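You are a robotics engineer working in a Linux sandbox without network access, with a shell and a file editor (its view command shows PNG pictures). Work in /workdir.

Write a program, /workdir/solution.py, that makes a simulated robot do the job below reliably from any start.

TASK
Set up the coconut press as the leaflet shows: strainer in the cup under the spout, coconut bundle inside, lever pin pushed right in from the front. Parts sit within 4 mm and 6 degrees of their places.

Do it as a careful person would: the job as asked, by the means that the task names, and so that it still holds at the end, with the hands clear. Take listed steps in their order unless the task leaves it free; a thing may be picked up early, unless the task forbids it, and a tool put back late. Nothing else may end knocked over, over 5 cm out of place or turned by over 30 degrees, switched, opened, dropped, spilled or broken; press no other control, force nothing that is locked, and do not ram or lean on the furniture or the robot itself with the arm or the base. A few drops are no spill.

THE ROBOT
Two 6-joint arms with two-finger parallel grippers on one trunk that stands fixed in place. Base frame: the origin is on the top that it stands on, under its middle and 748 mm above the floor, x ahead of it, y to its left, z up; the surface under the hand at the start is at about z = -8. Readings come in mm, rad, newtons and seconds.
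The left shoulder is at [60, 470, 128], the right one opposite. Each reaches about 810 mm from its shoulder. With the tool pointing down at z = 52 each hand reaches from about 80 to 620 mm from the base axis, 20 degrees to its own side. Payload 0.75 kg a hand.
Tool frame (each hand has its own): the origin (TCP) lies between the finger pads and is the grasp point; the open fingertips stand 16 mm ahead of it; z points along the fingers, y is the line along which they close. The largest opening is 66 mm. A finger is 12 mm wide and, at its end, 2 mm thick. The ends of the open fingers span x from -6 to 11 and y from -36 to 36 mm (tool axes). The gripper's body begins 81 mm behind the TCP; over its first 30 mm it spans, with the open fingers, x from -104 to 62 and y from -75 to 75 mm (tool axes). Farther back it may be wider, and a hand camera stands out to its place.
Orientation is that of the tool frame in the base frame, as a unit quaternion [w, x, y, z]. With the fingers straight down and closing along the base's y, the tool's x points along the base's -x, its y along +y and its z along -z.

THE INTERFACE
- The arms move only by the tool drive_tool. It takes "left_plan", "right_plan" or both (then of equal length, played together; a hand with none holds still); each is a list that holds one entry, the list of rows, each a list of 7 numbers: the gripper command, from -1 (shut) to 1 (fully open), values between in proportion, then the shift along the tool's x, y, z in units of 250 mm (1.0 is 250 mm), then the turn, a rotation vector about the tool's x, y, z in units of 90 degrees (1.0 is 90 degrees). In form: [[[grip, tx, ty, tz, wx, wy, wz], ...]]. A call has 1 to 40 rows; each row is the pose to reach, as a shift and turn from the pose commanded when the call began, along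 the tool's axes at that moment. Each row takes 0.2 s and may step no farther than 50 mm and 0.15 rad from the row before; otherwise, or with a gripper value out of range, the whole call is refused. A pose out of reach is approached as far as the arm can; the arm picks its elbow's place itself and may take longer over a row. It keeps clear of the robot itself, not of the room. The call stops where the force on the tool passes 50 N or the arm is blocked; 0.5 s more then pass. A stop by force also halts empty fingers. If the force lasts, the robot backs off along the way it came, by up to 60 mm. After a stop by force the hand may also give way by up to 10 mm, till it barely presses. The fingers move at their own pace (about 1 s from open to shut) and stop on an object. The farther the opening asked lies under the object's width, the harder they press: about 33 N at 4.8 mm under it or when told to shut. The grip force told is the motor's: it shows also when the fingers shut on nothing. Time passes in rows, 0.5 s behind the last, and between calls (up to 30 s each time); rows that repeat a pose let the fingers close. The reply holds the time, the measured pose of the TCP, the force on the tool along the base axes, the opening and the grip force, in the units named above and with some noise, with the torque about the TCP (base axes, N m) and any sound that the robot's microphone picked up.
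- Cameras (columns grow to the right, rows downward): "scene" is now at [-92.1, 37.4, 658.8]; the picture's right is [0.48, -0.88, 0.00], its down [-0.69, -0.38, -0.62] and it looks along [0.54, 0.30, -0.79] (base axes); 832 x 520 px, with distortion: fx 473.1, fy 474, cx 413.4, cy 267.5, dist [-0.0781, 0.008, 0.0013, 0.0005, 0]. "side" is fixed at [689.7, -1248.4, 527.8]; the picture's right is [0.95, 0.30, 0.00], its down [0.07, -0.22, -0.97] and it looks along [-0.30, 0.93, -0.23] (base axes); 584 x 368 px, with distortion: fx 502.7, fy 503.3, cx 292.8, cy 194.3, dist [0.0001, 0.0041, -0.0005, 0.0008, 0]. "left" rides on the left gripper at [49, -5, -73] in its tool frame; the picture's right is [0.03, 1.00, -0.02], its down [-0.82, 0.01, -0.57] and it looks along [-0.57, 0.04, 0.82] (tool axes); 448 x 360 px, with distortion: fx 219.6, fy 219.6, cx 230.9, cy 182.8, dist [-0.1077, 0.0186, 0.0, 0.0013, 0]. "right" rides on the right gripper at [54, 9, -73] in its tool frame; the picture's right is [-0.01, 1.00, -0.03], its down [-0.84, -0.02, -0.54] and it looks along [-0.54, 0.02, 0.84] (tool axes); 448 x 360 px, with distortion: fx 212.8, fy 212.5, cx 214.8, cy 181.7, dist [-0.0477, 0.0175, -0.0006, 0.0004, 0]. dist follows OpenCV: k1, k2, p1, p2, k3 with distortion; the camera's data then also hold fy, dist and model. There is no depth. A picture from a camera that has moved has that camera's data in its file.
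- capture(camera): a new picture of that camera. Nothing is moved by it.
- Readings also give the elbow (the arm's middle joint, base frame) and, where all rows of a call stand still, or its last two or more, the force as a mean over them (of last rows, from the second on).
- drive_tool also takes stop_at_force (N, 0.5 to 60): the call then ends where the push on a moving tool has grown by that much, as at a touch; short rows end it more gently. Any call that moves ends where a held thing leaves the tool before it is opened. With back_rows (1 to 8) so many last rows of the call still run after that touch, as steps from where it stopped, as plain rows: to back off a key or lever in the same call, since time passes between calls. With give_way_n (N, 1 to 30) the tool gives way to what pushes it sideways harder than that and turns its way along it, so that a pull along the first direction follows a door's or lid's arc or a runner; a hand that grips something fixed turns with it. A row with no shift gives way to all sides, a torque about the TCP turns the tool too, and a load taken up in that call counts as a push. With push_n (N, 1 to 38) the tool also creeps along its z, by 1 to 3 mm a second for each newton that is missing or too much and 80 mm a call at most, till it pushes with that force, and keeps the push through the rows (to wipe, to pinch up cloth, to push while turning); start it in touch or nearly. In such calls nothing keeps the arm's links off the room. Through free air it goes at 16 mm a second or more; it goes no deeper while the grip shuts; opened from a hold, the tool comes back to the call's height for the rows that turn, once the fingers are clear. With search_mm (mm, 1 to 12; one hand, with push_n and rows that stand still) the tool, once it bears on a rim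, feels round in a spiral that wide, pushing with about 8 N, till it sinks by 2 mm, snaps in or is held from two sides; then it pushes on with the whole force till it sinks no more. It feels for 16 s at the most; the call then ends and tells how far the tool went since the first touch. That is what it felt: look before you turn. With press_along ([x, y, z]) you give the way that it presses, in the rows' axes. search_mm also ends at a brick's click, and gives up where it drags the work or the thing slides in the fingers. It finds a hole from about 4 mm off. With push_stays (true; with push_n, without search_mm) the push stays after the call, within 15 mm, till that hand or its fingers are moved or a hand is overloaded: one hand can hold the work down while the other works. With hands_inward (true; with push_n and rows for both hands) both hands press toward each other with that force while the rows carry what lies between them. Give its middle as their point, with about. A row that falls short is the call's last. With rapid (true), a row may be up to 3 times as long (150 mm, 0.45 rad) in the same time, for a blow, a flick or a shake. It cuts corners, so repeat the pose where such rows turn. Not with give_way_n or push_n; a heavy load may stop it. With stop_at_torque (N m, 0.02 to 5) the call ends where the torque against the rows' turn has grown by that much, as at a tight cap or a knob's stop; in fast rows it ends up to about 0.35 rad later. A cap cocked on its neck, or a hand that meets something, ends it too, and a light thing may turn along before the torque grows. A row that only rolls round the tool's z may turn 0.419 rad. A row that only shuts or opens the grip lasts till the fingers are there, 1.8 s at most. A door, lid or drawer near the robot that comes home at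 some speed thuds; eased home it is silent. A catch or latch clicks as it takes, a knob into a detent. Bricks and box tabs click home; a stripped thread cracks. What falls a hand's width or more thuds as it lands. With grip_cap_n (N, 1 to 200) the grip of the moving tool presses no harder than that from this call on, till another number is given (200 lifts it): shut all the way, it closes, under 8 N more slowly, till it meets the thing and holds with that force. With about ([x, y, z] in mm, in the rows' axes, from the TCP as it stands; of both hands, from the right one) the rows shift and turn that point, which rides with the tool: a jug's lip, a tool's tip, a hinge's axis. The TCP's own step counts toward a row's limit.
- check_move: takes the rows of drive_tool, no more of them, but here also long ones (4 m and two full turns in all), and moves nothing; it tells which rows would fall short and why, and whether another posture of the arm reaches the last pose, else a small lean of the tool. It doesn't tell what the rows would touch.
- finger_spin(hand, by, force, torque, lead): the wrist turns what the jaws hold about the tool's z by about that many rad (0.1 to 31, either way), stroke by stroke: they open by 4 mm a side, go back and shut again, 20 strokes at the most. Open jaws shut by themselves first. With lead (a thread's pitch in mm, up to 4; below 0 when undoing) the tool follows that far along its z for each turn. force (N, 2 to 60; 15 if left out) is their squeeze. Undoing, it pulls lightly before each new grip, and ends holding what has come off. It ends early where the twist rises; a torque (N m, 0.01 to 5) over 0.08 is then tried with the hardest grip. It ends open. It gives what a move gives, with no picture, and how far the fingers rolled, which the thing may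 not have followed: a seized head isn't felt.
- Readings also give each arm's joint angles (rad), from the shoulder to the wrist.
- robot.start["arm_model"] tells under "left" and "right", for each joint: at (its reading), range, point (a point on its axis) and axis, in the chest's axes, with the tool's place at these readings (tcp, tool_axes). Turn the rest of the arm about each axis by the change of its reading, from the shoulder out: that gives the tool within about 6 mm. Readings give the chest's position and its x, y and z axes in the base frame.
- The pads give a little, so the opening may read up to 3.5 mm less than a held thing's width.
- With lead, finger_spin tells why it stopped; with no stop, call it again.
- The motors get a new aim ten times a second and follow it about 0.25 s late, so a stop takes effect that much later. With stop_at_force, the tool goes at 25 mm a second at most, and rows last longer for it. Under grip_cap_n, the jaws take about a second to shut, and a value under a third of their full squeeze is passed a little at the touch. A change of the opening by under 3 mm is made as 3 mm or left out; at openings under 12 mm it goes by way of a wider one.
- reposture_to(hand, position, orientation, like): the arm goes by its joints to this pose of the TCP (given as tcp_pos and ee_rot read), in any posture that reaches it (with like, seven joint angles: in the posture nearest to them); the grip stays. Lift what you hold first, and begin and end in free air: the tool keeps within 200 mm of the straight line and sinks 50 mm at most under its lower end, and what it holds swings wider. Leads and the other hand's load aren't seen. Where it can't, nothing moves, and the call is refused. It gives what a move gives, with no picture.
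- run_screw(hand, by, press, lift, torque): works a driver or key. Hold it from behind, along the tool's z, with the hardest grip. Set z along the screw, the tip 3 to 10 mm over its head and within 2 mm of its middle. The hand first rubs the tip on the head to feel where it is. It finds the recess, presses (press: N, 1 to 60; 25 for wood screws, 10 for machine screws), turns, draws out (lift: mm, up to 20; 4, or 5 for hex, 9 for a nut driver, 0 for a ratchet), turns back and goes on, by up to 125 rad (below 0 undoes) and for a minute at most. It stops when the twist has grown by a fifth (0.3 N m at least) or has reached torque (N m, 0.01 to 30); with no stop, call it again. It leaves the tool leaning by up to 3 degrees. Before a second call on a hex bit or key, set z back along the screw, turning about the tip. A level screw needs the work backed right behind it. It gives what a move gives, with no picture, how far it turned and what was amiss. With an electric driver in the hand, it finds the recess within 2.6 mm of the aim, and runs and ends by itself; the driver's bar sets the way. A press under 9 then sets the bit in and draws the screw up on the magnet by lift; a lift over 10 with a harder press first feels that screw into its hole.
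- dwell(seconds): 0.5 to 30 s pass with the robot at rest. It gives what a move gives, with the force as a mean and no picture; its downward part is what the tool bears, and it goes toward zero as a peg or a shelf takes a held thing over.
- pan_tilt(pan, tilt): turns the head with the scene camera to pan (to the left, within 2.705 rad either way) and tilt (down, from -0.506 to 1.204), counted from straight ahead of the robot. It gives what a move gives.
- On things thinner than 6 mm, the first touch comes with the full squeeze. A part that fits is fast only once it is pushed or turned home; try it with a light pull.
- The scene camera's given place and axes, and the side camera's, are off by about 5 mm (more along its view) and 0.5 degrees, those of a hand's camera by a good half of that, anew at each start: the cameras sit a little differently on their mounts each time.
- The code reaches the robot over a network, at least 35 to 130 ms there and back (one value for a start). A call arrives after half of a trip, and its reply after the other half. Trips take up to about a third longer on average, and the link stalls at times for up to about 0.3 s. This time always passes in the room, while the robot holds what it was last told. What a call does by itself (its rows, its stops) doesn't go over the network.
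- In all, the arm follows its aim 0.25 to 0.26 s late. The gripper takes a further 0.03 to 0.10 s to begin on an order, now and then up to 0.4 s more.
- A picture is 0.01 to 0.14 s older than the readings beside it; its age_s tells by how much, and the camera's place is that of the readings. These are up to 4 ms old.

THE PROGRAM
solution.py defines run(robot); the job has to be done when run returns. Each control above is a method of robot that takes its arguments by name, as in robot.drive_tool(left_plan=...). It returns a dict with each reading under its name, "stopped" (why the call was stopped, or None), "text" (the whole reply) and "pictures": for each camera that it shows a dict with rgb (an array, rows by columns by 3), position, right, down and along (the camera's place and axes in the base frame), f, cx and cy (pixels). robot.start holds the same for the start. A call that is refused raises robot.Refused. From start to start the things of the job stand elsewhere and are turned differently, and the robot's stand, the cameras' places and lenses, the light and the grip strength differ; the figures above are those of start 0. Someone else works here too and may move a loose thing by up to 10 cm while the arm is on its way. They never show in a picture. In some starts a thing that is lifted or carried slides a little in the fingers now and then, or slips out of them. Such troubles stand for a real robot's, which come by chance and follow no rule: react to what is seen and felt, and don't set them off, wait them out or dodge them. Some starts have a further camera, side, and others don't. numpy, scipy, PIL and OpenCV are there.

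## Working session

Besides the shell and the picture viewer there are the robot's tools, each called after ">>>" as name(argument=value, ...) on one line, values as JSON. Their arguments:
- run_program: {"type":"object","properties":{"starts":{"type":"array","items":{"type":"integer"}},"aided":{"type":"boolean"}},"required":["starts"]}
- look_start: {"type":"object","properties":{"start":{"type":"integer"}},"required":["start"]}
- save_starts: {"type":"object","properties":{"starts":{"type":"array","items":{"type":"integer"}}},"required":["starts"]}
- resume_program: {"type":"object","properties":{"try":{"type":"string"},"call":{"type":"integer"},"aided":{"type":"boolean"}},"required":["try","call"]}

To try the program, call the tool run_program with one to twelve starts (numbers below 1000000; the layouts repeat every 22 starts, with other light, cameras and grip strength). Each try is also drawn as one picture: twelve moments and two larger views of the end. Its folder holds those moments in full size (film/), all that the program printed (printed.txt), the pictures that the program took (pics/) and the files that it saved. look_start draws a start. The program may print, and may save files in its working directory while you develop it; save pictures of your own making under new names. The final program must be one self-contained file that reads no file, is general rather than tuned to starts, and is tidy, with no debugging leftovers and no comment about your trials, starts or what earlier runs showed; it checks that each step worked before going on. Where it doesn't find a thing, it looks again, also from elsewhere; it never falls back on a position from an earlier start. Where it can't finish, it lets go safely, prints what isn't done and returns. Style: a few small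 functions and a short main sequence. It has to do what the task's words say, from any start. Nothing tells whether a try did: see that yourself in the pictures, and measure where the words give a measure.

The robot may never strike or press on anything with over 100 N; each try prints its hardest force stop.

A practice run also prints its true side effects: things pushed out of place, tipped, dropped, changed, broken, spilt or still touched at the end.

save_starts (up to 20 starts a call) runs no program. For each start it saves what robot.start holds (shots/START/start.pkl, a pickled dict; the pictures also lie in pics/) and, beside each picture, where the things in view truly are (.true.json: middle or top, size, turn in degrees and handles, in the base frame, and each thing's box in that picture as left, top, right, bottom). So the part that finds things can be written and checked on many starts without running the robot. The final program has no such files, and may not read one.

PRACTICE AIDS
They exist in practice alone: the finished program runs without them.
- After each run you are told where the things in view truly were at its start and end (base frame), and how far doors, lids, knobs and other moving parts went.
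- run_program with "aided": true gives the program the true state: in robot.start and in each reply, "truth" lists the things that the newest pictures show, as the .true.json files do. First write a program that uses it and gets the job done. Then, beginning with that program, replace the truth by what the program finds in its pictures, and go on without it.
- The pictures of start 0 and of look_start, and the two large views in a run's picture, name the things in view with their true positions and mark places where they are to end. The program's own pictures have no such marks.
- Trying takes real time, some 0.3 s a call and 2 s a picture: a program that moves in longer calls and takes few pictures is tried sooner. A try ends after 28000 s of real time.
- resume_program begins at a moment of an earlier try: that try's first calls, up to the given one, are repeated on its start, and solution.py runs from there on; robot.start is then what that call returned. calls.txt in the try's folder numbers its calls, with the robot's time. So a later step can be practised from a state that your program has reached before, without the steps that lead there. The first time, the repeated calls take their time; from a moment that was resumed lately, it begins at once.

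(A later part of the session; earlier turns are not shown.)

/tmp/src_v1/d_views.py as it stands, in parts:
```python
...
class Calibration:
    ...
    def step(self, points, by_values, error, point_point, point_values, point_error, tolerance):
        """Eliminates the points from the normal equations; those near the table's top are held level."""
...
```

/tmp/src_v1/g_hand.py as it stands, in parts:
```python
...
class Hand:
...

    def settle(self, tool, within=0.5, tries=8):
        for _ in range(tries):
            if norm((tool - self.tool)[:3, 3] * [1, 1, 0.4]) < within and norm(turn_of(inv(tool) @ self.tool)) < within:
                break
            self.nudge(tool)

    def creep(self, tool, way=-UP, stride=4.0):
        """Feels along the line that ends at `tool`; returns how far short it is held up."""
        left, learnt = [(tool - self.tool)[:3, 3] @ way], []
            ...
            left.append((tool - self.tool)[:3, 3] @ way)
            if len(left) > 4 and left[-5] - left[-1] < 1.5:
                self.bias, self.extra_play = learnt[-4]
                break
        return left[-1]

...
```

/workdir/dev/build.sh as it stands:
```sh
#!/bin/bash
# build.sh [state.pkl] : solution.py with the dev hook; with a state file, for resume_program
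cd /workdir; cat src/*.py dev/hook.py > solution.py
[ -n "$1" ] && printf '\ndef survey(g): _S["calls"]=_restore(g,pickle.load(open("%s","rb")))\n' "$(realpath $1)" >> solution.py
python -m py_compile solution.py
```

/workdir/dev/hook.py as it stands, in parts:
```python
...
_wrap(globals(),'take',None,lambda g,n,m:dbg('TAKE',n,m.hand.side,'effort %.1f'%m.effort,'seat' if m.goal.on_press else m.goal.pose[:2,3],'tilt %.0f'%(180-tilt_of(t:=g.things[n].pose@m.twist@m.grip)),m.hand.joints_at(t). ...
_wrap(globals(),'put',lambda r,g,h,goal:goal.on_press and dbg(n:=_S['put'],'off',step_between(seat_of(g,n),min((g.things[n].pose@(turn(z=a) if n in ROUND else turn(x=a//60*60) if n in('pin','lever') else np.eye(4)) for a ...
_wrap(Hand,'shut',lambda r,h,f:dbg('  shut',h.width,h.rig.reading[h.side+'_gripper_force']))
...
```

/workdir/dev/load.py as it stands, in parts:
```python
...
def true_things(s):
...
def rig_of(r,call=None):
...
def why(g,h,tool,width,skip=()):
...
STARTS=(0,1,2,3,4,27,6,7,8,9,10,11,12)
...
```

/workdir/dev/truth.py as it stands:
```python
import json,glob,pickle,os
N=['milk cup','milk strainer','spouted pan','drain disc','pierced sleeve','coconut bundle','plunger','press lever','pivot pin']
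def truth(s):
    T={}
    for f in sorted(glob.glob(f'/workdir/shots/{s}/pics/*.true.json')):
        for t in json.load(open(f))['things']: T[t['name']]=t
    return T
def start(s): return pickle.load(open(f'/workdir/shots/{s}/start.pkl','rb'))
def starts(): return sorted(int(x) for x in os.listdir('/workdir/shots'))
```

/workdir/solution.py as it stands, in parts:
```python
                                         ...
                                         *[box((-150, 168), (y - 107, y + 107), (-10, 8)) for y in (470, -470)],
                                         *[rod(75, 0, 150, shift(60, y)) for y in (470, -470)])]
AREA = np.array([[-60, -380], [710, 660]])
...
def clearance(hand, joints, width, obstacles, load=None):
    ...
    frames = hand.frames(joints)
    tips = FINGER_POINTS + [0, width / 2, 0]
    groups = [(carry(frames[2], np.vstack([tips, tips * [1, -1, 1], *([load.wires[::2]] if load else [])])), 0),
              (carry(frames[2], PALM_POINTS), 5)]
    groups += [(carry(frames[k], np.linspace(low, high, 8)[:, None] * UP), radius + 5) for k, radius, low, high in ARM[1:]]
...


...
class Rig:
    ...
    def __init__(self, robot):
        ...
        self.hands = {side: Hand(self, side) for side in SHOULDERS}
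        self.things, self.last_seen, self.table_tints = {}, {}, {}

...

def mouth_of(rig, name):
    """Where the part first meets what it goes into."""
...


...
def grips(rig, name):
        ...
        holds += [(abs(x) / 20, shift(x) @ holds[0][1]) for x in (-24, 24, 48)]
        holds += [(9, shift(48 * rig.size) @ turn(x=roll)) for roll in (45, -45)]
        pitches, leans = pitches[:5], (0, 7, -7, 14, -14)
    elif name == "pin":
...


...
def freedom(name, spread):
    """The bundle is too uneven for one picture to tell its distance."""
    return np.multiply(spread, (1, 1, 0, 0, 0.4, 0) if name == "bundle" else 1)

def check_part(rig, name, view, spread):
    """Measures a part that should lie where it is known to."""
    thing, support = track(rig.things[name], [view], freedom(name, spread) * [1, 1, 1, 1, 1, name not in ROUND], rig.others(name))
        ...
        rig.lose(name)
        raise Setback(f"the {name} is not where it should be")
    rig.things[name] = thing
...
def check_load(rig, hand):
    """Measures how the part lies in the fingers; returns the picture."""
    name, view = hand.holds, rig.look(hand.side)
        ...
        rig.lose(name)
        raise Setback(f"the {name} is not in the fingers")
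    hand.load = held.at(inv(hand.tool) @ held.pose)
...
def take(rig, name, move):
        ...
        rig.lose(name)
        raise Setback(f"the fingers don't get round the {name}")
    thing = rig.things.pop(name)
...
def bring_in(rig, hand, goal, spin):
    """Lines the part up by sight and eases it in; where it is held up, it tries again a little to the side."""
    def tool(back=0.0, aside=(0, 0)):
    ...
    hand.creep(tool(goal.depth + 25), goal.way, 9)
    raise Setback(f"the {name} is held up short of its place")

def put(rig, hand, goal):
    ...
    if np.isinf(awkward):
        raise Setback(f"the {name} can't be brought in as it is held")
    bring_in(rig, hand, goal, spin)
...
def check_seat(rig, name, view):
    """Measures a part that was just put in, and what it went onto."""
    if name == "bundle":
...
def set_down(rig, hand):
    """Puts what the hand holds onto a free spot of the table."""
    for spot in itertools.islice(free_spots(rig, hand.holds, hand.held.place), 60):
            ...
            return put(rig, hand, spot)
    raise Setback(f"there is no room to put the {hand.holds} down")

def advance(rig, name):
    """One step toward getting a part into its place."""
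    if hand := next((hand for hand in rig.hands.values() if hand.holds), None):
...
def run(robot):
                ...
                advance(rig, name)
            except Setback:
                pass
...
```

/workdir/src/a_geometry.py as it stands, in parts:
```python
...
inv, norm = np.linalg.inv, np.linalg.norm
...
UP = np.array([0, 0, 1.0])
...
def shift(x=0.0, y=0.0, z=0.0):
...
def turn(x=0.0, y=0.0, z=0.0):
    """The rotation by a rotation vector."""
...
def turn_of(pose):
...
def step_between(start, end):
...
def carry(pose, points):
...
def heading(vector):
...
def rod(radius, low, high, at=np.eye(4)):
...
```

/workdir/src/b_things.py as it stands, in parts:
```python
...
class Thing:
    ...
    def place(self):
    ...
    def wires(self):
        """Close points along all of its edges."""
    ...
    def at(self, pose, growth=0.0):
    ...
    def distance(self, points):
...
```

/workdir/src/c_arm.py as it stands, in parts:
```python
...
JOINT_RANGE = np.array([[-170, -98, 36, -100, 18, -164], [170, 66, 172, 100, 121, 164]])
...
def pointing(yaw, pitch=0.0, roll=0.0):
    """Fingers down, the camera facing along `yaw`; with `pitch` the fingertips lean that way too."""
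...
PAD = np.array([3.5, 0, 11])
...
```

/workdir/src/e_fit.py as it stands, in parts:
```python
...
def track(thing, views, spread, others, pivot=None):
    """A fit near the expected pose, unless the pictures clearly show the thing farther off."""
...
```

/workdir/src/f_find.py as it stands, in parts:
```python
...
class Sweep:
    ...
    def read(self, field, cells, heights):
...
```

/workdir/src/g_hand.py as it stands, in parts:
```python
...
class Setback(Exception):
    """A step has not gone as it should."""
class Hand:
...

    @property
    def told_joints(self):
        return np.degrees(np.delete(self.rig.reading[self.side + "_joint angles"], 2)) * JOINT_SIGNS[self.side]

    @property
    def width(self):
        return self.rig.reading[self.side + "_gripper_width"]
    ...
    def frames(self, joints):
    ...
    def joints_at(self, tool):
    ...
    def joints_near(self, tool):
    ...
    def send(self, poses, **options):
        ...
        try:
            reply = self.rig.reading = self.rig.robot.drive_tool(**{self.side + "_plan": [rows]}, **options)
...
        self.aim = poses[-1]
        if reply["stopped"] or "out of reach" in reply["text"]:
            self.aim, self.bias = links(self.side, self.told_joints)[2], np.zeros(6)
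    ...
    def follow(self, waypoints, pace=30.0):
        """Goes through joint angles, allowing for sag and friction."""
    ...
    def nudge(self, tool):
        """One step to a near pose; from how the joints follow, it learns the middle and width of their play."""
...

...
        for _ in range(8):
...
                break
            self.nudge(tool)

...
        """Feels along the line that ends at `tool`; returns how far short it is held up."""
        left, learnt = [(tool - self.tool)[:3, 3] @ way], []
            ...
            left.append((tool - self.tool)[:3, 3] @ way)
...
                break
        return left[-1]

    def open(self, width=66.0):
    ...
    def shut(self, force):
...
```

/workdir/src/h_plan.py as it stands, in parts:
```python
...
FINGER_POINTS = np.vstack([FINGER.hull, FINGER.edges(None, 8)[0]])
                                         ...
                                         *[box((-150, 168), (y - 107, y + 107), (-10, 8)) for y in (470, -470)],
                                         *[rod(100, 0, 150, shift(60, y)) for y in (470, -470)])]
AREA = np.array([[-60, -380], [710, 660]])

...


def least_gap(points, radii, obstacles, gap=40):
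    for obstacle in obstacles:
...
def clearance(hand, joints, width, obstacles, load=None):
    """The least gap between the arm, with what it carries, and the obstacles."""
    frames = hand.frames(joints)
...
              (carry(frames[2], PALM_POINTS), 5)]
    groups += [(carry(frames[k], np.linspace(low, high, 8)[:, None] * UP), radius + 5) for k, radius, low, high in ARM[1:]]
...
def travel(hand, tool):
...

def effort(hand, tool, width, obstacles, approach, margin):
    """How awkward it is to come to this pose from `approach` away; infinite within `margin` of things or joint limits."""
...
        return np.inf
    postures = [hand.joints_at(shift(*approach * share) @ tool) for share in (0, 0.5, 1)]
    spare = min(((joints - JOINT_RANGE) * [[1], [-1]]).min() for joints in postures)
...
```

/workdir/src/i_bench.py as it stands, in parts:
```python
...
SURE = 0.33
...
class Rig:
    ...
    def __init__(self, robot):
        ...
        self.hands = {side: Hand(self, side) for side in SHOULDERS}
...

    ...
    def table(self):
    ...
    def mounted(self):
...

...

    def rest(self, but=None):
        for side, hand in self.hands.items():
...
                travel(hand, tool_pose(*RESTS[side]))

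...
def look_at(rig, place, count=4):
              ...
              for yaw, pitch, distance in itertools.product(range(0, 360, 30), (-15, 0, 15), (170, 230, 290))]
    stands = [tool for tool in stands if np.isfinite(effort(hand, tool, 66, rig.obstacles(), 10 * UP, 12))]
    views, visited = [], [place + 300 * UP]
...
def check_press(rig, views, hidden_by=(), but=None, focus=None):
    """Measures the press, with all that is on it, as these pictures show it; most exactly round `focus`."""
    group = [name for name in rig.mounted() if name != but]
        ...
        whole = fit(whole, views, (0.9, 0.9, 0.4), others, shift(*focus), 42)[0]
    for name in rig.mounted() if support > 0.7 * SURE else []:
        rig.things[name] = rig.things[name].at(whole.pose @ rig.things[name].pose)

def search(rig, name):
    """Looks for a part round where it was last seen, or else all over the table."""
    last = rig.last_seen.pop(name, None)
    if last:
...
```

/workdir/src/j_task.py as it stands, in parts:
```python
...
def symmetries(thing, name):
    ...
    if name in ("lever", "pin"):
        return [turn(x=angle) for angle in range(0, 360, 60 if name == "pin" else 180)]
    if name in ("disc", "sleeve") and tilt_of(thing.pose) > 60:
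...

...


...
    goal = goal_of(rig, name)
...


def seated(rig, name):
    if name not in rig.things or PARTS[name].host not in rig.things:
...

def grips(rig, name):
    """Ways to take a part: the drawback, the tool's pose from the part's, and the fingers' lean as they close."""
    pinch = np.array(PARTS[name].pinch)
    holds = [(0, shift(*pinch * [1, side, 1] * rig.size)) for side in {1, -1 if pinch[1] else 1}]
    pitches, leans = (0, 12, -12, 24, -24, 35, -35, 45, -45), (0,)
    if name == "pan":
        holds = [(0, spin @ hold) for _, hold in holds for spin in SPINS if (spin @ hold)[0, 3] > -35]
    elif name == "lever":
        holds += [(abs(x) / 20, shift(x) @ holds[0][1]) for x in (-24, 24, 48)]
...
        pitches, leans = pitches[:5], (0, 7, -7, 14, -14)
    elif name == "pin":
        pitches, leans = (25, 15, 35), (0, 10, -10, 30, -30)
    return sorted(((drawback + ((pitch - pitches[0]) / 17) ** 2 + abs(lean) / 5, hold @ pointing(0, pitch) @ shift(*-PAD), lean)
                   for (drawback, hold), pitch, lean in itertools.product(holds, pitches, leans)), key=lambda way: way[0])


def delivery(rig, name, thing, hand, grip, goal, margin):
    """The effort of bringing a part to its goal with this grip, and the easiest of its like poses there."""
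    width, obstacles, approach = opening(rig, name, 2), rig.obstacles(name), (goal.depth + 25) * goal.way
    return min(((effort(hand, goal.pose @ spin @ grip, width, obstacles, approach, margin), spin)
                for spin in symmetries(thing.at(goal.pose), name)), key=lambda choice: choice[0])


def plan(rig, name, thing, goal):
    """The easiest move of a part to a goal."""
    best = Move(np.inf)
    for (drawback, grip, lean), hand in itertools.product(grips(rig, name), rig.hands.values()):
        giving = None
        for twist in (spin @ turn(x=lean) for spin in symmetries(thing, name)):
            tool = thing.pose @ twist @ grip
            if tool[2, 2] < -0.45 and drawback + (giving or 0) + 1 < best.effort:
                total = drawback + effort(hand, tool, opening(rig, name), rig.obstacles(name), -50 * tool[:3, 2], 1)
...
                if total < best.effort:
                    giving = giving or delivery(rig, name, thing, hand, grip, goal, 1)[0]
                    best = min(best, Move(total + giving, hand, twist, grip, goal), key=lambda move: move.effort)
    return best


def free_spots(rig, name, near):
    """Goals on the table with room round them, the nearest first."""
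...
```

View /tmp/a.png

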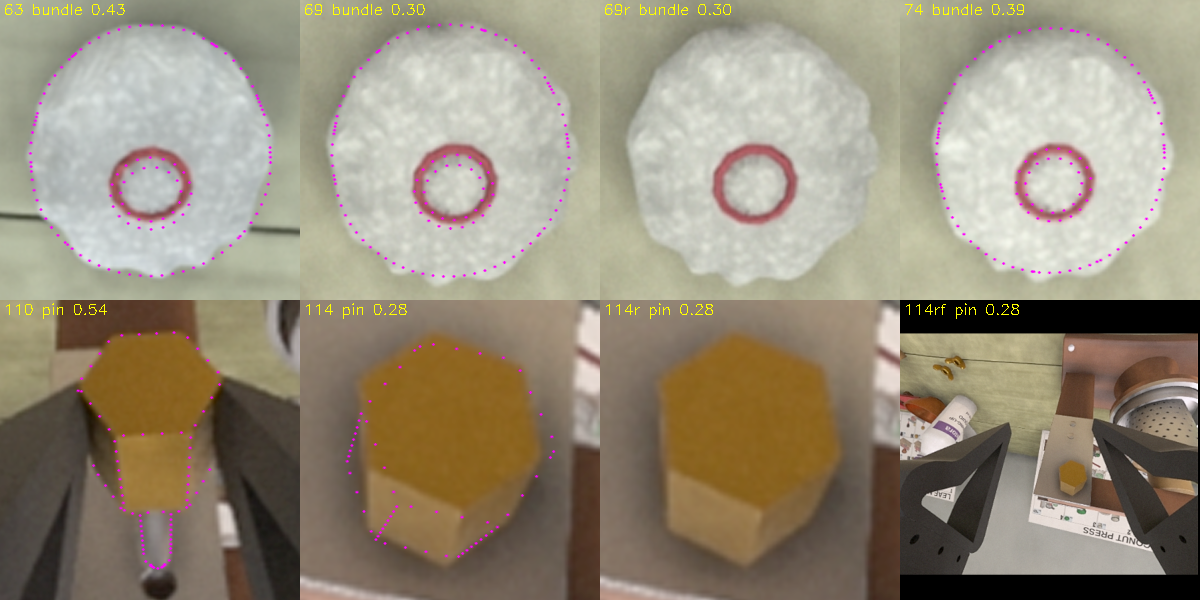

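```bash
cd /workdir && python - <<'E'
import re
def sub(f,a,b,n=1):
    s=open(f).read(); assert s.count(a)>=1,(f,a); open(f,'w').write(s.replace(a,b) if n==0 else s.replace(a,b,n))
f='src/h_plan.py'
sub(f,'rod(75, 0, 150, shift(60, y))','rod(100, 0, 150, shift(60, y))')
sub(f,'''    tips = FINGER_POINTS + [0, width / 2, 0]
    groups = [(carry(frames[2], np.vstack([tips, tips * [1, -1, 1], *([load.wires[::2]] if load else [])])), 0),
''','''    groups = [(carry(frames[2], np.vstack([finger_points(width), *([load.wires[::2]] if load else [])])), 0),
''')
sub(f,'''def least_gap(''','''def finger_points(width):
    one = FINGER_POINTS + [0, width / 2, 0]
    return np.vstack([one, one * [1, -1, 1]])


def least_gap(''')
sub(f,'''    postures = [hand.joints_at(shift(*approach * share)''','''    if carry(tool, finger_points(width))[:, 2].min() < hand.rig.table + min(margin, 0):
        return np.inf
    postures = [hand.joints_at(shift(*approach * share)''')

f='src/g_hand.py'
sub(f,'''        reply = self.rig.reading = self.rig.robot.drive_tool(**{self.side + "_plan": [rows]}, **options)
''','''        try:
            reply = self.rig.reading = self.rig.robot.drive_tool(**{self.side + "_plan": [rows]}, **options)
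        except self.rig.robot.Refused as refusal:
            raise Setback(f"a move of the {self.side} arm was refused: {refusal}") from refusal
''')
sub(f,'''    @property
    def offsets(self):''','''    @property
    def force(self):
        return np.array(self.rig.reading[self.side + "_wrist_force"])

    @property
    def offsets(self):''')
sub(f,'''    def settle(self, tool, within=0.5, tries=8):
        for _ in range(tries):
            if norm((tool - self.tool)[:3, 3] * [1, 1, 0.4]) < within and norm(turn_of(inv(tool) @ self.tool)) < within:
                break
            self.nudge(tool)

    def creep(self, tool, way=-UP, stride=4.0):
''','''    def settle(self, tool, way, within, point=PAD):
        """Nudges the tool until a point that rides with it lies on its line along `way`."""
        for _ in range(8):
            aside = np.cross(carry(tool, point) - carry(self.tool, point), way)
            if norm(aside) < within and (abs(step_between(tool, self.tool)) < within * np.repeat([4, 1], 3)).all():
                break
            self.nudge(tool)

    def creep(self, tool, way, stride=4.0, force=24.0):
''')
sub(f,'''            if len(left) > 4 and left[-5] - left[-1] < 1.5:
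                self.bias, self.extra_play = learnt[-4]
                break
''','''            patience = 1 if -self.force @ way > force else 4
            if len(left) > patience and left[-1 - patience] - left[-1] < 1.5:
                self.bias, self.extra_play = learnt[-4:][0]
                break
''')

f='src/i_bench.py'
sub(f,'''self.things, self.last_seen, self.table_tints = {}, {}, {}''','''self.things, self.last_seen, self.table_tints, self.failed_grasps = {}, {}, {}, []''')

f='src/j_task.py'
sub(f,'''        holds += [(9, shift(48 * rig.size) @ turn(x=roll)) for roll in (45, -45)]
''','''        holds += [(10 - x / 8, shift(x * rig.size)) for x in (46, 20, -10)]
''')
sub(f,'''-50 * tool[:3, 2], 1)
''','''-50 * tool[:3, 2], 1)
                total += 6 * sum(other is hand and norm(step_between(tool, failed)) < 22 for other, failed in rig.failed_grasps)
''')
E
cat > src/k_job.py <<'E'


# ---------------------------------------------------------------- the job

PECKS = [(0, 0), (0, 0), (1.4, 0), (-1.4, 0), (0, 1.4), (0, -1.4)]
LAST_PUSH = {"lever": (-4, 0.5), "pin": (-2, 3.5)}  # from where to where, along the part, it is pushed home


def freedom(name, spread):
    """The bundle is too uneven for one picture to tell its distance."""
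    return np.multiply(spread, (1, 1, 0, 0, 0.4, 0) if name == "bundle" else 1)


def check_part(rig, name, view, spread):
    """Measures a part that should lie where it is known to."""
    thing, support = track(rig.things[name], [view], freedom(name, spread) * [1, 1, 1, 1, 1, name not in ROUND], rig.others(name))
    if support < SURE * (0.7 if name == "bundle" else 1):
        rig.lose(name)
        raise Setback(f"the {name} is not where it should be")
    rig.things[name] = thing


def withdraw(hand, width):
    hand.open(width)
    back = -hand.tool[:3, 2]
    hand.creep(shift(*25 * back) @ hand.tool, back, 9)
    hand.follow([hand.joints_near(shift(*15 * back) @ hand.tool)])
    hand.open()


def let_go(rig, hand):
    name = hand.holds
    rig.things[name], hand.holds, hand.load = hand.held, None, None
    withdraw(hand, opening(rig, name, PARTS[name].slack))


def check_load(rig, hand):
    """Measures how the part lies in the fingers; returns the picture."""
    name, view = hand.holds, rig.look(hand.side)
    held, support = track(hand.held, [view], freedom(name, (2, 0.5, 2, 1.5, 4, 1.5)), rig.others(), hand.tool @ shift(*PAD))
    if support < 0.6 * SURE or hand.width < 0.4 * PARTS[name].width:
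        let_go(rig, hand)
        rig.lose(name)
        raise Setback(f"the {name} is not in the fingers")
    hand.load = held.at(inv(hand.tool) @ held.pose)
    return view


def reach_round(rig, name, move):
    """Brings the open fingers round a part, looking twice on the way."""
    def grasp():
        return rig.things[name].pose @ move.twist @ move.grip

    hand = move.hand
    rig.failed_grasps.append((hand, grasp()))
    travel(hand, grasp() @ shift(z=-50))
    hand.open()
    check_part(rig, name, rig.look(hand.side), (2.5, 2.5, 1.2, 0, 0, 1.5))
    hand.open(opening(rig, name))
    hand.follow([hand.joints_near(grasp() @ shift(z=-25))], 12)
    hand.settle(grasp() @ shift(z=-25), grasp()[:3, 2], 0.8)
    check_part(rig, name, rig.look(hand.side), (1, 1, 0.5, 0, 0, 0.5))
    if hand.creep(grasp(), grasp()[:3, 2], 6) > 3:
        withdraw(hand, opening(rig, name))
        rig.lose(name)
        raise Setback(f"the fingers don't get round the {name}")
    rig.failed_grasps.pop()


def take(rig, name, move):
    hand = move.hand
    rig.rest(but=hand)
    reach_round(rig, name, move)
    way_out = goal_of(rig, name).way if entered(rig, name) else UP
    thing = rig.things.pop(name)
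    hand.holds, hand.load = name, thing.at(inv(hand.tool) @ thing.pose @ move.twist)
    hand.shut(PARTS[name].force)
    hand.follow([hand.joints_near(shift(*45 * way_out) @ hand.tool)], 10)


def bring_in(rig, hand, goal, spin):
    """Lines the part up by sight and eases it in; where it is held up, it tries again a little to the side."""
    def tool(back, along, aside=(0, 0)):
        across = np.cross(goal.pose[:3, 1], goal.way) * aside[0] + goal.pose[:3, 1] * aside[1]
        return shift(*goal.way * back + across) @ goal.pose @ shift(along) @ spin @ inv(hand.load.pose)

    name = hand.holds
    short, home = LAST_PUSH.get(name, (0, 0)) if goal.on_press else (0, 0)
    travel(hand, tool(goal.depth + 25, short))
    for gap, aside in [(12, (0, 0))] + [(4, aside) for aside in PECKS]:
        view = check_load(rig, hand)
        if goal.on_press:
            check_press(rig, [view], [hand.held], focus=carry(goal.pose, lead_of(rig, name)) + goal.depth * goal.way)
            goal = goal_of(rig, name)
        hand.settle(tool(goal.depth + gap, short, aside), goal.way, gap / 9, carry(hand.load.pose, lead_of(rig, name)))
        if gap < 12:
            if hand.creep(tool(0, short, aside), -goal.way) < 3.2 or not goal.on_press:
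                break
            hand.creep(tool(goal.depth + gap, short), goal.way, 9)
    else:
        hand.creep(tool(goal.depth + 25, short), goal.way, 9)
        raise Setback(f"the {name} is held up short of its place")
    if short:
        hand.creep(tool(0, home, aside), goal.pose[:3, 0], 3, force=36)


def put(rig, hand, goal):
    name = hand.holds
    check_load(rig, hand)
    awkward, spin = delivery(rig, name, hand.load, hand, inv(hand.load.pose), goal, -4)
    if np.isinf(awkward):
        raise Setback(f"the {name} can't be brought in as it is held")
    bring_in(rig, hand, goal, spin)
    let_go(rig, hand)
    view = rig.look(hand.side)
    if goal.on_press:
        check_seat(rig, name, view)
    else:
        check_part(rig, name, view, (1.5, 1.5, 1.5, 1.5, 1.5, 1.5))


def check_seat(rig, name, view):
    """Measures a part that was just put in, and what it went onto."""
    if name == "bundle":
        rig.things[name] = rig.things[name].at(seat_of(rig, name))
    check_press(rig, [view], but=name)
    if PARTS[name].host in ("pan", "sleeve"):
        check_part(rig, PARTS[name].host, view, (1, 1, 0, 0, 0, 0.5))
    check_part(rig, name, view, (2, 1, 1, 15, 1, 1) if name == "pin" else (1.5, 1.5, 1.5, 1.5, 1.5, 1.5))
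    if seated(rig, name) and name not in ("bundle", "lever", "pin"):
        thing = rig.things[name]
        rig.things[name] = thing.at(shift(*thing.place[:2], seat_of(rig, name)[2, 3]) @ turn(z=heading(thing.pose[:, 0])))
        check_part(rig, name, view, (1, 1, 0, 0, 0, 0.5))


def set_down(rig, hand):
    """Puts what the hand holds onto a free spot of the table."""
    for spot in itertools.islice(free_spots(rig, hand.holds, hand.held.place), 60):
        if delivery(rig, hand.holds, hand.load, hand, inv(hand.load.pose), spot, 1)[0] < 6:
            return put(rig, hand, spot)
    raise Setback(f"there is no room to put the {hand.holds} down")


def advance(rig, name):
    """One step toward getting a part into its place."""
    if hand := next((hand for hand in rig.hands.values() if hand.holds), None):
        goal = goal_of(rig, name)
        if hand.holds == name and np.isfinite(delivery(rig, name, hand.load, hand, inv(hand.load.pose), goal, -4)[0]):
            put(rig, hand, goal)
        else:
            set_down(rig, hand)
    elif name not in rig.things:
        search(rig, name)
    else:
        move = next_move(rig, name)
        take(rig, name, move)
        put(rig, move.hand, move.goal)


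def persist(step, done, tries):
    """Repeats a step until it is done."""
    for _ in range(tries):
        if not done():
            try:
                step()
            except Setback as setback:
                print("Setback:", setback)
    return done()


def clear_hands(rig):
    for hand in rig.hands.values():
        if hand.holds:
            set_down(rig, hand)
    rig.rest()


def run(robot):
    rig = Rig(robot)
    if persist(lambda: survey(rig), lambda: "press" in rig.things, 3):
        for name in PARTS:
            if not persist(lambda: advance(rig, name), lambda: seated(rig, name), 12):
                break
    persist(lambda: clear_hands(rig), lambda: all(rig.resting(hand) for hand in rig.hands.values()), 3)
    if undone := [name for name in PARTS if not seated(rig, name)]:
        print("Not done: these parts are not in their places:", ", ".join(undone))
E
python - <<'E'
def sub(f,a,b,n=1):
    s=open(f).read(); assert s.count(a)>=1,(f,a); open(f,'w').write(s.replace(a,b) if n==0 else s.replace(a,b,n))
f='/workdir/src/j_task.py'
s=open(f).read(); i=s.index('def mouth_of'); j=s.index('def seated')
s=s[:i]+'''def lead_of(rig, name):
    """The point of a part that first meets what it goes into."""
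    return np.multiply({"lever": (190, 0, -14), "pin": (58, 0, 0)}.get(name, (0, 0, 0)), rig.size)


def entered(rig, name):
    """Whether a part lies on the line along which it goes in."""
    goal = goal_of(rig, name)
    return norm(np.cross(rig.things[name].place - goal.pose[:3, 3], goal.way)) < 12


'''+s[j:]
open(f,'w').write(s)
f='/workdir/src/i_bench.py'
sub(f,'''    def rest(self, but=None):
        for side, hand in self.hands.items():
            if hand is not but and norm(hand.tool[:3, 3] - RESTS[side][:3]) > 50:
''','''    def resting(self, hand):
        return norm(hand.tool[:3, 3] - RESTS[hand.side][:3]) < 50 and not hand.holds

    def rest(self, but=None):
        for side, hand in self.hands.items():
            if hand is not but and not self.resting(hand):
''')
E
cd dev; cat > t1.py <<'E'
from load import *
for r,c in (('018_start3',307),('018_start7',368),('018_start4',35),('018_start2',442)):
    g=rig_of(r,c); name='lever' if c in(307,368) else 'cup' if c==35 else 'pin'
    t0=time.time(); m=next_move(g,name); t=g.things[name].pose@m.twist@m.grip
    P=carry(t,finger_points(opening(g,name)))
    print(r,name,m.hand.side,'%.1f %.0fs'%(m.effort,time.time()-t0),m.goal.on_press,'low %.1f'%(P[:,2].min()-g.table),why(g,m.hand,t,opening(g,name),[name]),carry(m.grip,PAD),turn_of(m.twist),t[:3,2])
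E
python t1.py
```

```text
Traceback (most recent call last):
  File "/workdir/dev/t1.py", line 4, in <module>
    t0=time.time(); m=next_move(g,name); t=g.things[name].pose@m.twist@m.grip
                      ~~~~~~~~~^^^^^^^^
  File "/workdir/src/j_task.py", line 156, in next_move
    raise Setback(f"the {name} can't be taken as it lies")
load.Setback: the lever can't be taken as it lies
```

```bash
cd /workdir/dev; cat > t2.py <<'E'
from load import *
for r,c in (('018_start3',307),('018_start7',368)):
    g=rig_of(r,c); th=g.things['lever']; P=g.things['press']; print(r,g.size,carry(inv(P.pose),carry(th.frame,[[-75,0,0],[97,0,0],[210,0,0]])).round().tolist(),P.place)
    for x in (-60,-35,-10,20,46,73,97,121,145,170,195):
      row=[]
      for lean in (0,7,14,21,30):
        best=(-99,)
        for pitch in (0,12,-12,24,-24,35,-35,45,-45):
          for flip in (0,180):
            for sg in (1,-1):
              for h in g.hands.values():
                t=th.pose@shift(x*g.size)@turn(x=lean*sg)@pointing(flip,pitch)@shift(*-PAD); j=h.joints_at(t)
                if ((j-JOINT_RANGE)*[[1],[-1]]).min()<1: continue
                best=max(best,(round(float(clearance(h,j,opening(g,'lever'),g.obstacles('lever')))),-abs(pitch),flip,h.side[0]))
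        row.append('%d/%d/%d%s'%best if len(best)>1 else '-')
      print(x,*row)
E
python t2.py
```

```text
018_start3 1.0464285751261373 [[-160.0, -78.0, 13.0], [20.0, -83.0, 13.0], [138.0, -86.0, 13.0]] [336.69 164.69  -2.65]
-60 -5/-45/180l -5/-24/180l -5/0/180l -5/0/180l -3/0/0l
-35 -6/0/180l -6/0/180l -5/0/180l -5/0/180l -3/0/0l
-10 -5/0/180l -5/0/180l -5/0/180l -4/0/0l -3/0/0l
20 -7/-12/0l -4/-12/180l -4/-12/180l -4/-12/0l -3/0/0l
46 -9/-45/0l -6/-24/0l -4/-35/0l -4/0/0l -2/0/0l
73 -14/-45/180l -11/-35/180l -6/0/0l -4/0/0l -1/0/0l
97 -8/-45/0l -6/-35/180r -4/-35/0l -3/-35/180r -1/0/0l
121 -8/-24/180r -4/-35/180r -2/-24/180r -1/-12/0l 0/0/0l
145 -8/-12/180r -3/-12/0l -1/-12/180r 0/0/0l 0/0/0l
170 -7/0/0l -1/0/180r 0/0/180r 0/0/180r 1/0/180r
195 -5/-35/0r -1/0/180r 0/0/180r 1/0/180r 2/0/180r
018_start7 0.9556986937267561 [[-148.0, -98.0, 12.0], [16.0, -89.0, 12.0], [124.0, -83.0, 12.0]] [363.93 100.82  -4.98]
-60 13/-24/0l 16/-35/0l 17/-12/180l 19/0/0l 20/0/0l
-35 9/-24/0l 13/-12/180l 16/-12/0l 18/-12/0l 19/0/0l
-10 3/0/180l 11/-12/0l 14/-12/180l 17/-12/0l 17/0/0l
20 -2/-24/0l 1/-12/180l 11/-12/180l 15/-12/0l 16/0/0l
46 -5/-24/0l -4/-12/180l -3/0/0l 4/-12/0l 14/0/0l
73 -7/-45/0l -4/-35/0l -3/-12/180l 0/-12/0l 13/0/0l
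97 -8/-24/0r -2/-45/180l 2/-45/0l 6/-35/0l 12/0/180r
121 -7/-12/180r -1/-35/180r 4/-24/0l 7/-24/180r 10/0/180r
145 -6/0/180r 0/-24/180r 6/-12/0l 7/-12/180r 9/0/180r
170 -8/0/180r 1/0/0l 5/0/180r 7/0/180r 8/0/180r
195 -1/-45/0r 1/0/180r 4/0/180r 6/0/180r 6/0/180r
```

```bash
cd /workdir/dev; cat > t2.py <<'E'
from load import *
for r,c in (('018_start3',307),('018_start3',35)):
    g=rig_of(r,c); th=g.things['lever']; P=g.things['press']
    for x in (-60,-35,-10,20,46,73,97,121,145,170):
      row=[]
      for lean,up,dodge in ((0,0,0),(0,2,6),(7,2,5),(14,2,4),(25,0,4)) if x<60 else ((0,9,4),(7,9,3),(14,7,2),(21,5,0)):
        best=(-99,)
        for pitch in (0,12,-12,24,-24,35,-35,45,-45):
          for flip in (0,180):
            for sg in (1,-1):
              for h in g.hands.values():
                t=th.pose@shift(x*g.size,-dodge*sg,up)@turn(x=lean*sg)@pointing(flip,pitch)@shift(*-PAD); j=h.joints_at(t)
                if ((j-JOINT_RANGE)*[[1],[-1]]).min()<1: continue
                best=max(best,(round(float(clearance(h,j,opening(g,'lever'),g.obstacles('lever')))),-abs(pitch),flip,h.side[0]))
        row.append('%d/%d/%d%s'%best if len(best)>1 else '-')
      print(x,*row)
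for s in STARTS:
    T=true_things(s); print(s,carry(T['lever'].frame,[97,0,0]).round(),round(heading(T['lever'].pose[:,0])),end='; ')
for s in range(13,22):
    T=true_things(s); print(s,carry(T['lever'].frame,[97,0,0]).round(),round(heading(T['lever'].pose[:,0])),end='; ')
E
python t2.py
```

```text
-60 -5/-45/180l 0/-12/180l -1/0/180l -2/0/180l -1/0/0l
-35 -6/0/180l -2/0/180l -1/0/180l -1/0/180l 0/0/0l
-10 -5/0/180l -2/0/180l 0/0/180l -1/0/180l 0/0/0l
20 -7/-12/0l -6/-12/180l -2/-24/0l 0/-12/180l 1/0/0l
46 -9/-45/0l -7/-45/0l -4/-24/0l -3/-12/0l 1/-12/0l
73 -12/-35/180l -7/-35/0l -5/0/0l -3/0/0l
97 -4/-45/180r 0/-45/180l -1/-45/0l -2/-24/180r
121 -4/-24/180r 1/-24/0l 0/-24/180r -1/-12/0l
145 -3/-45/0l 2/-12/180r 1/-12/180r 0/0/0l
170 -3/-35/180r 3/-12/180r 2/0/180r 0/0/180r
-60 -3/0/180l 3/-12/180l 2/0/180l 1/0/180l 2/0/0l
-35 -2/0/180l 1/0/180l 2/0/180l 2/0/180l 3/0/0l
-10 -2/0/180l 1/0/180l 3/0/180l 2/0/180l 3/0/0l
20 -5/-12/0l 0/-24/180l 1/-24/180l 2/-12/180l 3/0/0l
46 -6/-35/0l -2/-45/0l -1/-35/0l 0/-35/180l 4/0/0l
73 -7/0/0l -2/0/180l 0/0/180l 0/0/0l
97 -4/-45/180r 1/-45/180l 1/-12/0l 0/0/0l
121 -3/-24/180r 2/-24/180r 2/-12/0l 1/0/0l
145 -3/-12/0l 3/-12/180r 3/0/0l 1/0/0l
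170 -2/-45/0l 3/0/180r 3/0/180r 1/0/180r
0 [198. 134.   5.] -79; 1 [212.  79.   8.] -85; 2 [193. 172.   9.] -99; 3 [251. 156.  14.] -97; 4 [242. 120.  12.] -95; 27 [228. 182.  13.] -87; 6 [238. 117.  13.] -93; 7 [274.  87.   4.] -93; 8 [125.  77.   8.] -92; 9 [207. 182.  11.] -77; 10 [184. 142.   7.] -88; 11 [146.  44.   5.] -86; 12 [217. 139.   7.] -89; 13 [275.  85.   6.] -97; 14 [203. 107.   7.] -80; 15 [160. 115.   7.] -87; 16 [190. 151.   4.] -100; 17 [216. 153.  10.] -89; 18 [231. 115.   8.] -94; 19 [187.  68.   9.] -82; 20 [250. 108.   8.] -89; 21 [213. 131.  13.] -94; 
```

```bash
cd /workdir && cat > dev/ed.py <<'E'
def sub(f,a,b):
    f='/workdir/'+f if '/' in f else __import__('glob').glob(f'/workdir/src/{f}_*.py')[0]
    s=open(f).read(); assert s.count(a)==1,(f,s.count(a),a); open(f,'w').write(s.replace(a,b))
def between(f,a,b,new):
    f='/workdir/'+f if '/' in f else __import__('glob').glob(f'/workdir/src/{f}_*.py')[0]
    s=open(f).read(); i=s.index(a); j=s.index(b,i+1) if b else len(s); open(f,'w').write(s[:i]+new+s[j:])
E
cd dev && python - <<'E'
from ed import *
between('h','def effort(',None,'''def tightness(room):
    return np.inf if room < -3.5 else 12 / (max(room, 1) + 1) + 6 * max(1 - room, 0)


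def effort(hand, tool, width, obstacles, approach, margin=0.0):
    """How awkward it is to come to this pose from `approach` away, for things in the way and for the joints."""
    postures = [hand.joints_at(shift(*approach * share) @ tool) for share in (0, 0.5, 1)]
    spare = min(((joints - JOINT_RANGE) * [[1], [-1]]).min() for joints in postures)
    strain, crowding = tightness(spare - margin) / 2 + (postures[0][5] / 150) ** 2 + (postures[0][3] / 60) ** 2, 0
    for joints in postures:
        if np.isfinite(strain + crowding):
            crowding = max(crowding, tightness(clearance(hand, joints, width, obstacles) - margin))
    return strain + crowding
''')
sub('i','10 * UP, 12))]','10 * UP, 15))]')
between('i','    for name in rig.mounted() if support > 0.7','\n\ndef search','''    if support > 0.7 * SURE:
        for name, thing in list(rig.things.items()):
            if whole.distance(thing.hull).min() < 40:
                pose = whole.pose @ thing.pose
                pose[2, 3] = pose[2, 3] if name in group + [but] else thing.place[2]
                rig.things[name] = thing.at(pose)
''')
sub('i','"""Measures the press, with all that is on it, as these pictures show it; most exactly round `focus`."""','"""Measures the press anew, most exactly round `focus`; what is on it and beside it goes along."""')
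between('j','def grips(','def free_spots','''def grips(rig, name):
    """Ways to take a part: the drawback, the tool's pose from the part's, and how the closing fingers move the part."""
    pinch = np.array(PARTS[name].pinch)
    holds = [(0, shift(*pinch * [1, side, 1] * rig.size)) for side in {1, -1 if pinch[1] else 1}]
    pitches, dodges = (0, 12, -12, 24, -24, 35, -35, 45, -45), [(0, 0, 0)]
    if name == "pan":
        holds = [(0, spin @ hold) for _, hold in holds for spin in SPINS if (spin @ hold)[0, 3] > -35]
    elif name == "lever":
        holds += [(abs(x) / 20, shift(x) @ holds[0][1]) for x in (-24, 24, 48)]
        pitches, dodges = pitches[:5], dodges + [(0, 3, 7), (7, 3, 8), (14, 2, 7), (21, 1, 5)]
    elif name == "pin":
        pitches, dodges = (25, 15, 35), dodges + [(8, 0, 2), (30, 0, 0)]
    dodges = {(lean * side, aside * side, higher) for lean, aside, higher in dodges for side in (1, -1)}
    return sorted(((drawback + ((pitch - pitches[0]) / 17) ** 2 + (lean / 8) ** 2 + higher / 8,
                    hold @ shift(z=higher) @ pointing(0, pitch) @ shift(*-PAD), shift(y=-aside) @ turn(x=lean))
                   for (drawback, hold), pitch, (lean, aside, higher) in itertools.product(holds, pitches, dodges)),
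                  key=lambda way: way[0])


def delivery(rig, name, thing, hand, grip, goal):
    """The effort of bringing a part to its goal with this grip, and the easiest of its like poses there."""
    width, obstacles, approach = opening(rig, name, 2), rig.obstacles(name), (goal.depth + 25) * goal.way
    return min(((effort(hand, goal.pose @ spin @ grip, width, obstacles, approach), spin)
                for spin in symmetries(thing.at(goal.pose), name)), key=lambda choice: choice[0])


def plan(rig, name, thing, goal):
    """The easiest move of a part to a goal."""
    best, width = Move(np.inf), opening(rig, name)
    for (drawback, grip, slide), hand in itertools.product(grips(rig, name), rig.hands.values()):
        giving = None
        for twist in (spin @ slide for spin in symmetries(thing, name)):
            tool = thing.pose @ twist @ grip
            too_low = carry(tool, finger_points(width))[:, 2].min() < thing.hull[:, 2].min()
            if tool[2, 2] < -0.45 and not too_low and drawback + (giving or 0) + 1 < best.effort:
                total = drawback + effort(hand, tool, width, rig.obstacles(name), -50 * tool[:3, 2])
                total += 6 * sum(other is hand and norm(step_between(tool, failed)) < 22 for other, failed in rig.failed_grasps)
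                if total < best.effort:
                    giving = giving or delivery(rig, name, thing, hand, grip, goal)[0]
                    best = min(best, Move(total + giving, hand, twist, grip, goal), key=lambda move: move.effort)
    return best


''')
sub('k','inv(hand.load.pose), goal, -4)\n','inv(hand.load.pose), goal)\n')
sub('k','inv(hand.load.pose), goal, -4)[0]','inv(hand.load.pose), goal)[0]')
sub('k','spot, 1)[0] < 6','spot)[0] < 6')
E
python t1.py; python -c "
from load import *
print([round(max(truth(s)['press lever']['size'])/286,3) for s in (3,25,7,29,0,22,44)])"
```

```text
018_start3 lever left 15.7 1s True low 7.0 (array([-74.,  16., 113.,  27.,  46.,   5.]), {'press': 2.5, 'pan': 5.0}) [149.5   0.    5. ] [21.  0.  0.] [ 0.36 -0.05 -0.93]
018_start7 lever left 13.1 1s True low 4.7 (array([-67.,  12., 121.,  27.,  29.,   6.]), {'pan': 4.8}) [68.7  0.   5. ] [21.  0.  0.] [ 0.34 -0.22 -0.91]
018_start4 cup left 2.3 0s True low 31.9 (array([-50., -25., 152.,  -0.,  53., -35.]), {}) [ 0.    0.   36.57] [  0.   0. -15.] [ 0. -0. -1.]
[1.049, 1.049, 0.958, 0.958, 0.927, 0.927, 0.927]Traceback (most recent call last):
  File "/workdir/dev/t1.py", line 4, in <module>
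    t0=time.time(); m=next_move(g,name); t=g.things[name].pose@m.twist@m.grip
                      ~~~~~~~~~^^^^^^^^
  File "/workdir/src/j_task.py", line 159, in next_move
    raise Setback(f"the {name} can't be taken as it lies")
load.Setback: the pin can't be taken as it lies
```

```bash
cd /workdir/dev; grep "TAKE pin" ../runs/018_start2/dev.txt; cat > t2.py <<'E'
from load import *
for r,c in (('018_start2',442),('018_start2',36)):
    g=rig_of(r,c); th=g.things['pin']; P=g.things['press']; print(carry(inv(P.pose),carry(th.frame,[[0,0,0],[58,0,0]])).round().tolist(),P.place)
    for flip in (0,180):
     for pitch in (35,25,15,0,-15,-30):
      row=[]
      for lean in (-30,-20,-10,0,10,20,30):
        best=(-99,'','')
        for h in g.hands.values():
            t=th.pose@turn(x=lean)@shift(-2,0,2)@pointing(flip,pitch)@shift(*-PAD); j=h.joints_at(t)
            if ((j-JOINT_RANGE)*[[1],[-1]]).min()<1: continue
            w=why(g,h,t,35,['pin'])[1]
            best=max(best,(round(float(clearance(h,j,35,g.obstacles('pin')))),h.side[0],min(w,key=w.get)[:4] if w else ''))
        row.append('%d%s%s'%best)
      print(flip,pitch,*row)
    break
E
python t2.py
```

```text
[442 87s] TAKE pin right effort 15.0 [220.   0.] tilt 33 [49. 43. 73. 24. 37. 23.]
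[493 94s] TAKE pin right effort 14.1 [220.   0.] tilt 17 [54. 51. 53. -1. 60. 41.]
[527 101s] TAKE pin left effort 3.4 seat tilt 25 [-81.  34.  86.  29.  60. -97.]
[[136.0, 106.0, 9.0], [120.0, 160.0, 9.0]] [331.07 171.4   -5.63]
0 35 -57lpres -57rpres -46rpres -17rpres -15rpres -10rpres -99
0 25 -49lpres -57lpres -53rpres -26rpres -1rpres 2rpres 8r
0 15 -59lleve -50lleve -47lpres -17rpres 1rpres 17r 21r
0 0 -41lleve -33lleve -29lleve -38lleve -99 10r 0rleaf
0 -15 -28lleve -26lleve -28lleve -99 -99 -99 -99
0 -30 -33lleaf -34lleaf -99 -99 -99 -99 -99
180 35 -10lleve -27lleve -99 -99 -99 -99 -99
180 25 -21lleve -14lleve -22lleve -99 -99 -99 -99
180 15 -32lleve -25lleve -33lleve -99 -99 -99 -99
180 0 -42lleve -35lleve -29lleve -37lleve -99 24r 26r
180 -15 -61lleve -55lleve -52lpres -17rpres -2rpres 10r 16r
180 -30 -58lpres -57lpres -51lpres -21rpres -14rpres -9rpres -99
```

```bash
cd /workdir/dev && python - <<'E'
from ed import *
sub('j','60 if name == "pin" else 180','15 if name == "pin" else 180')
sub('j','dodges + [(8, 0, 2), (30, 0, 0)]','dodges + [(0, 3, 2), (0, 5, 4)]')
sub('j','higher / 8,','higher / 4,')
sub('k','''    held, support = track(hand.held, [view], freedom(name, (2, 0.5, 2, 1.5, 4, 1.5)), rig.others(), hand.tool @ shift(*PAD))
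''','''    slope, roll = (heading(hand.load.pose[::2, 0]), 6) if name in ("lever", "pin") else (0, 1.5)
    pivot = hand.tool @ shift(*PAD) @ turn(y=-slope)
    held, support = track(hand.held, [view], freedom(name, (2, 0.5, 2, roll, 4, 1.5)), rig.others(), pivot)
''')
sub('dev/hook.py',"turn(x=a//60*60) if n in('pin','lever')","turn(x=a if n=='pin' else a//180*180) if n in('pin','lever')")
E
python t1.py; cd ..; dev/build.sh runs/018_start3/state_307.pkl
```

```text
018_start3 lever left 16.3 1s True low 7.0 (array([-74.,  16., 113.,  27.,  46.,   5.]), {'press': 2.5, 'pan': 5.0}) [149.5   0.    5. ] [21.  0.  0.] [ 0.36 -0.05 -0.93]
018_start7 lever left 13.7 1s True low 4.7 (array([-67.,  12., 121.,  27.,  29.,   6.]), {'pan': 4.8}) [68.7  0.   5. ] [21.  0.  0.] [ 0.34 -0.22 -0.91]
018_start4 cup left 2.3 0s True low 31.9 (array([-50., -25., 152.,  -0.,  53., -35.]), {}) [ 0.    0.   36.57] [  0.   0. -15.] [ 0. -0. -1.]
018_start2 pin right 7.3 0s True low 0.1 (array([53., 47., 59.,  2., 53., 41.]), {}) [-1.93  0.    2.  ] [15.  0.  0.] [ 0.19  0.3  -0.93]
```

>>> resume_program(try="018_start3", call=307)

```text
start 3: the program ran to its end; ended at 933 s after 306 calls; force stops 0; side effects: none; picture: runs/020_start3/film.png
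truly, at the start (base frame, mm): milk cup middle [122.0, 306.0, 24.0], turned -101.0 degrees; milk strainer middle [263.0, 414.0, 11.0], turned -76.0 degrees; spouted pan middle [360.0, 432.0, 10.0], turned -91.0 degrees; drain disc middle [367.0, 559.0, 5.0], turned -30.0 degrees; pierced sleeve middle [496.0, 414.0, 38.0], turned -147.0 degrees; coconut bundle middle [306.0, -78.0, 20.0], turned -101.0 degrees; plunger middle [83.0, 82.0, 28.0], turned -122.0 degrees; press lever middle [255.0, 187.0, 14.0], turned -97.0 degrees; pivot pin middle [373.0, -21.0, 9.0], turned -95.0 degrees; clamp plate middle [364.0, -486.0, 14.0], turned -115.0 degrees; plate rest middle [364.0, -486.0, 5.0], turned -115.0 degrees; powder drawer middle [252.0, -344.0, 22.0], turned -124.0 degrees; picture leaflet middle [546.0, -540.0, 137.0], turned -96.0 degrees; copper hopper middle [402.0, -266.0, 26.0], turned -91.0 degrees; wing nut middle [291.0, -246.0, 9.0], turned -145.0 degrees; spacer middle [169.0, -272.0, 13.0], turned -41.0 degrees
truly, at the end (base frame, mm): milk cup middle [348.0, 268.0, 47.0], turned -77.0 degrees; milk strainer middle [347.0, 267.0, 72.0], turned -121.0 degrees; spouted pan middle [339.0, 187.0, 107.0], turned -96.0 degrees; drain disc middle [337.0, 164.0, 106.0], turned -38.0 degrees; pierced sleeve middle [337.0, 163.0, 139.0], turned -154.0 degrees; coconut bundle middle [335.0, 166.0, 133.0], turned -139.0 degrees; plunger middle [338.0, 162.0, 183.0], turned -173.0 degrees; press lever middle [201.0, 130.0, 10.0], turned -89.0 degrees; pivot pin middle [373.0, -21.0, 9.0], turned -95.0 degrees; clamp plate middle [364.0, -486.0, 14.0], turned -115.0 degrees; plate rest middle [364.0, -486.0, 5.0], turned -115.0 degrees; woven tray middle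 [252.0, 779.0, 11.0], turned -96.0 degrees; powder drawer middle [252.0, -344.0, 22.0], turned -124.0 degrees; picture leaflet middle [546.0, -540.0, 137.0], turned -96.0 degrees; drip plate middle [454.0, 701.0, 7.0], turned -129.0 degrees; spacer middle [169.0, -272.0, 13.0], turned -41.0 degrees
Setback: the left arm was stopped: out of reach
Setback: the lever is not in the fingers
Setback: the left arm was stopped: out of reach
Setback: the lever is not in the fingers
Setback: the lever can't be taken as it lies
Setback: the lever can't be taken as it lies
Not done: these parts are not in their places: lever, pin
```

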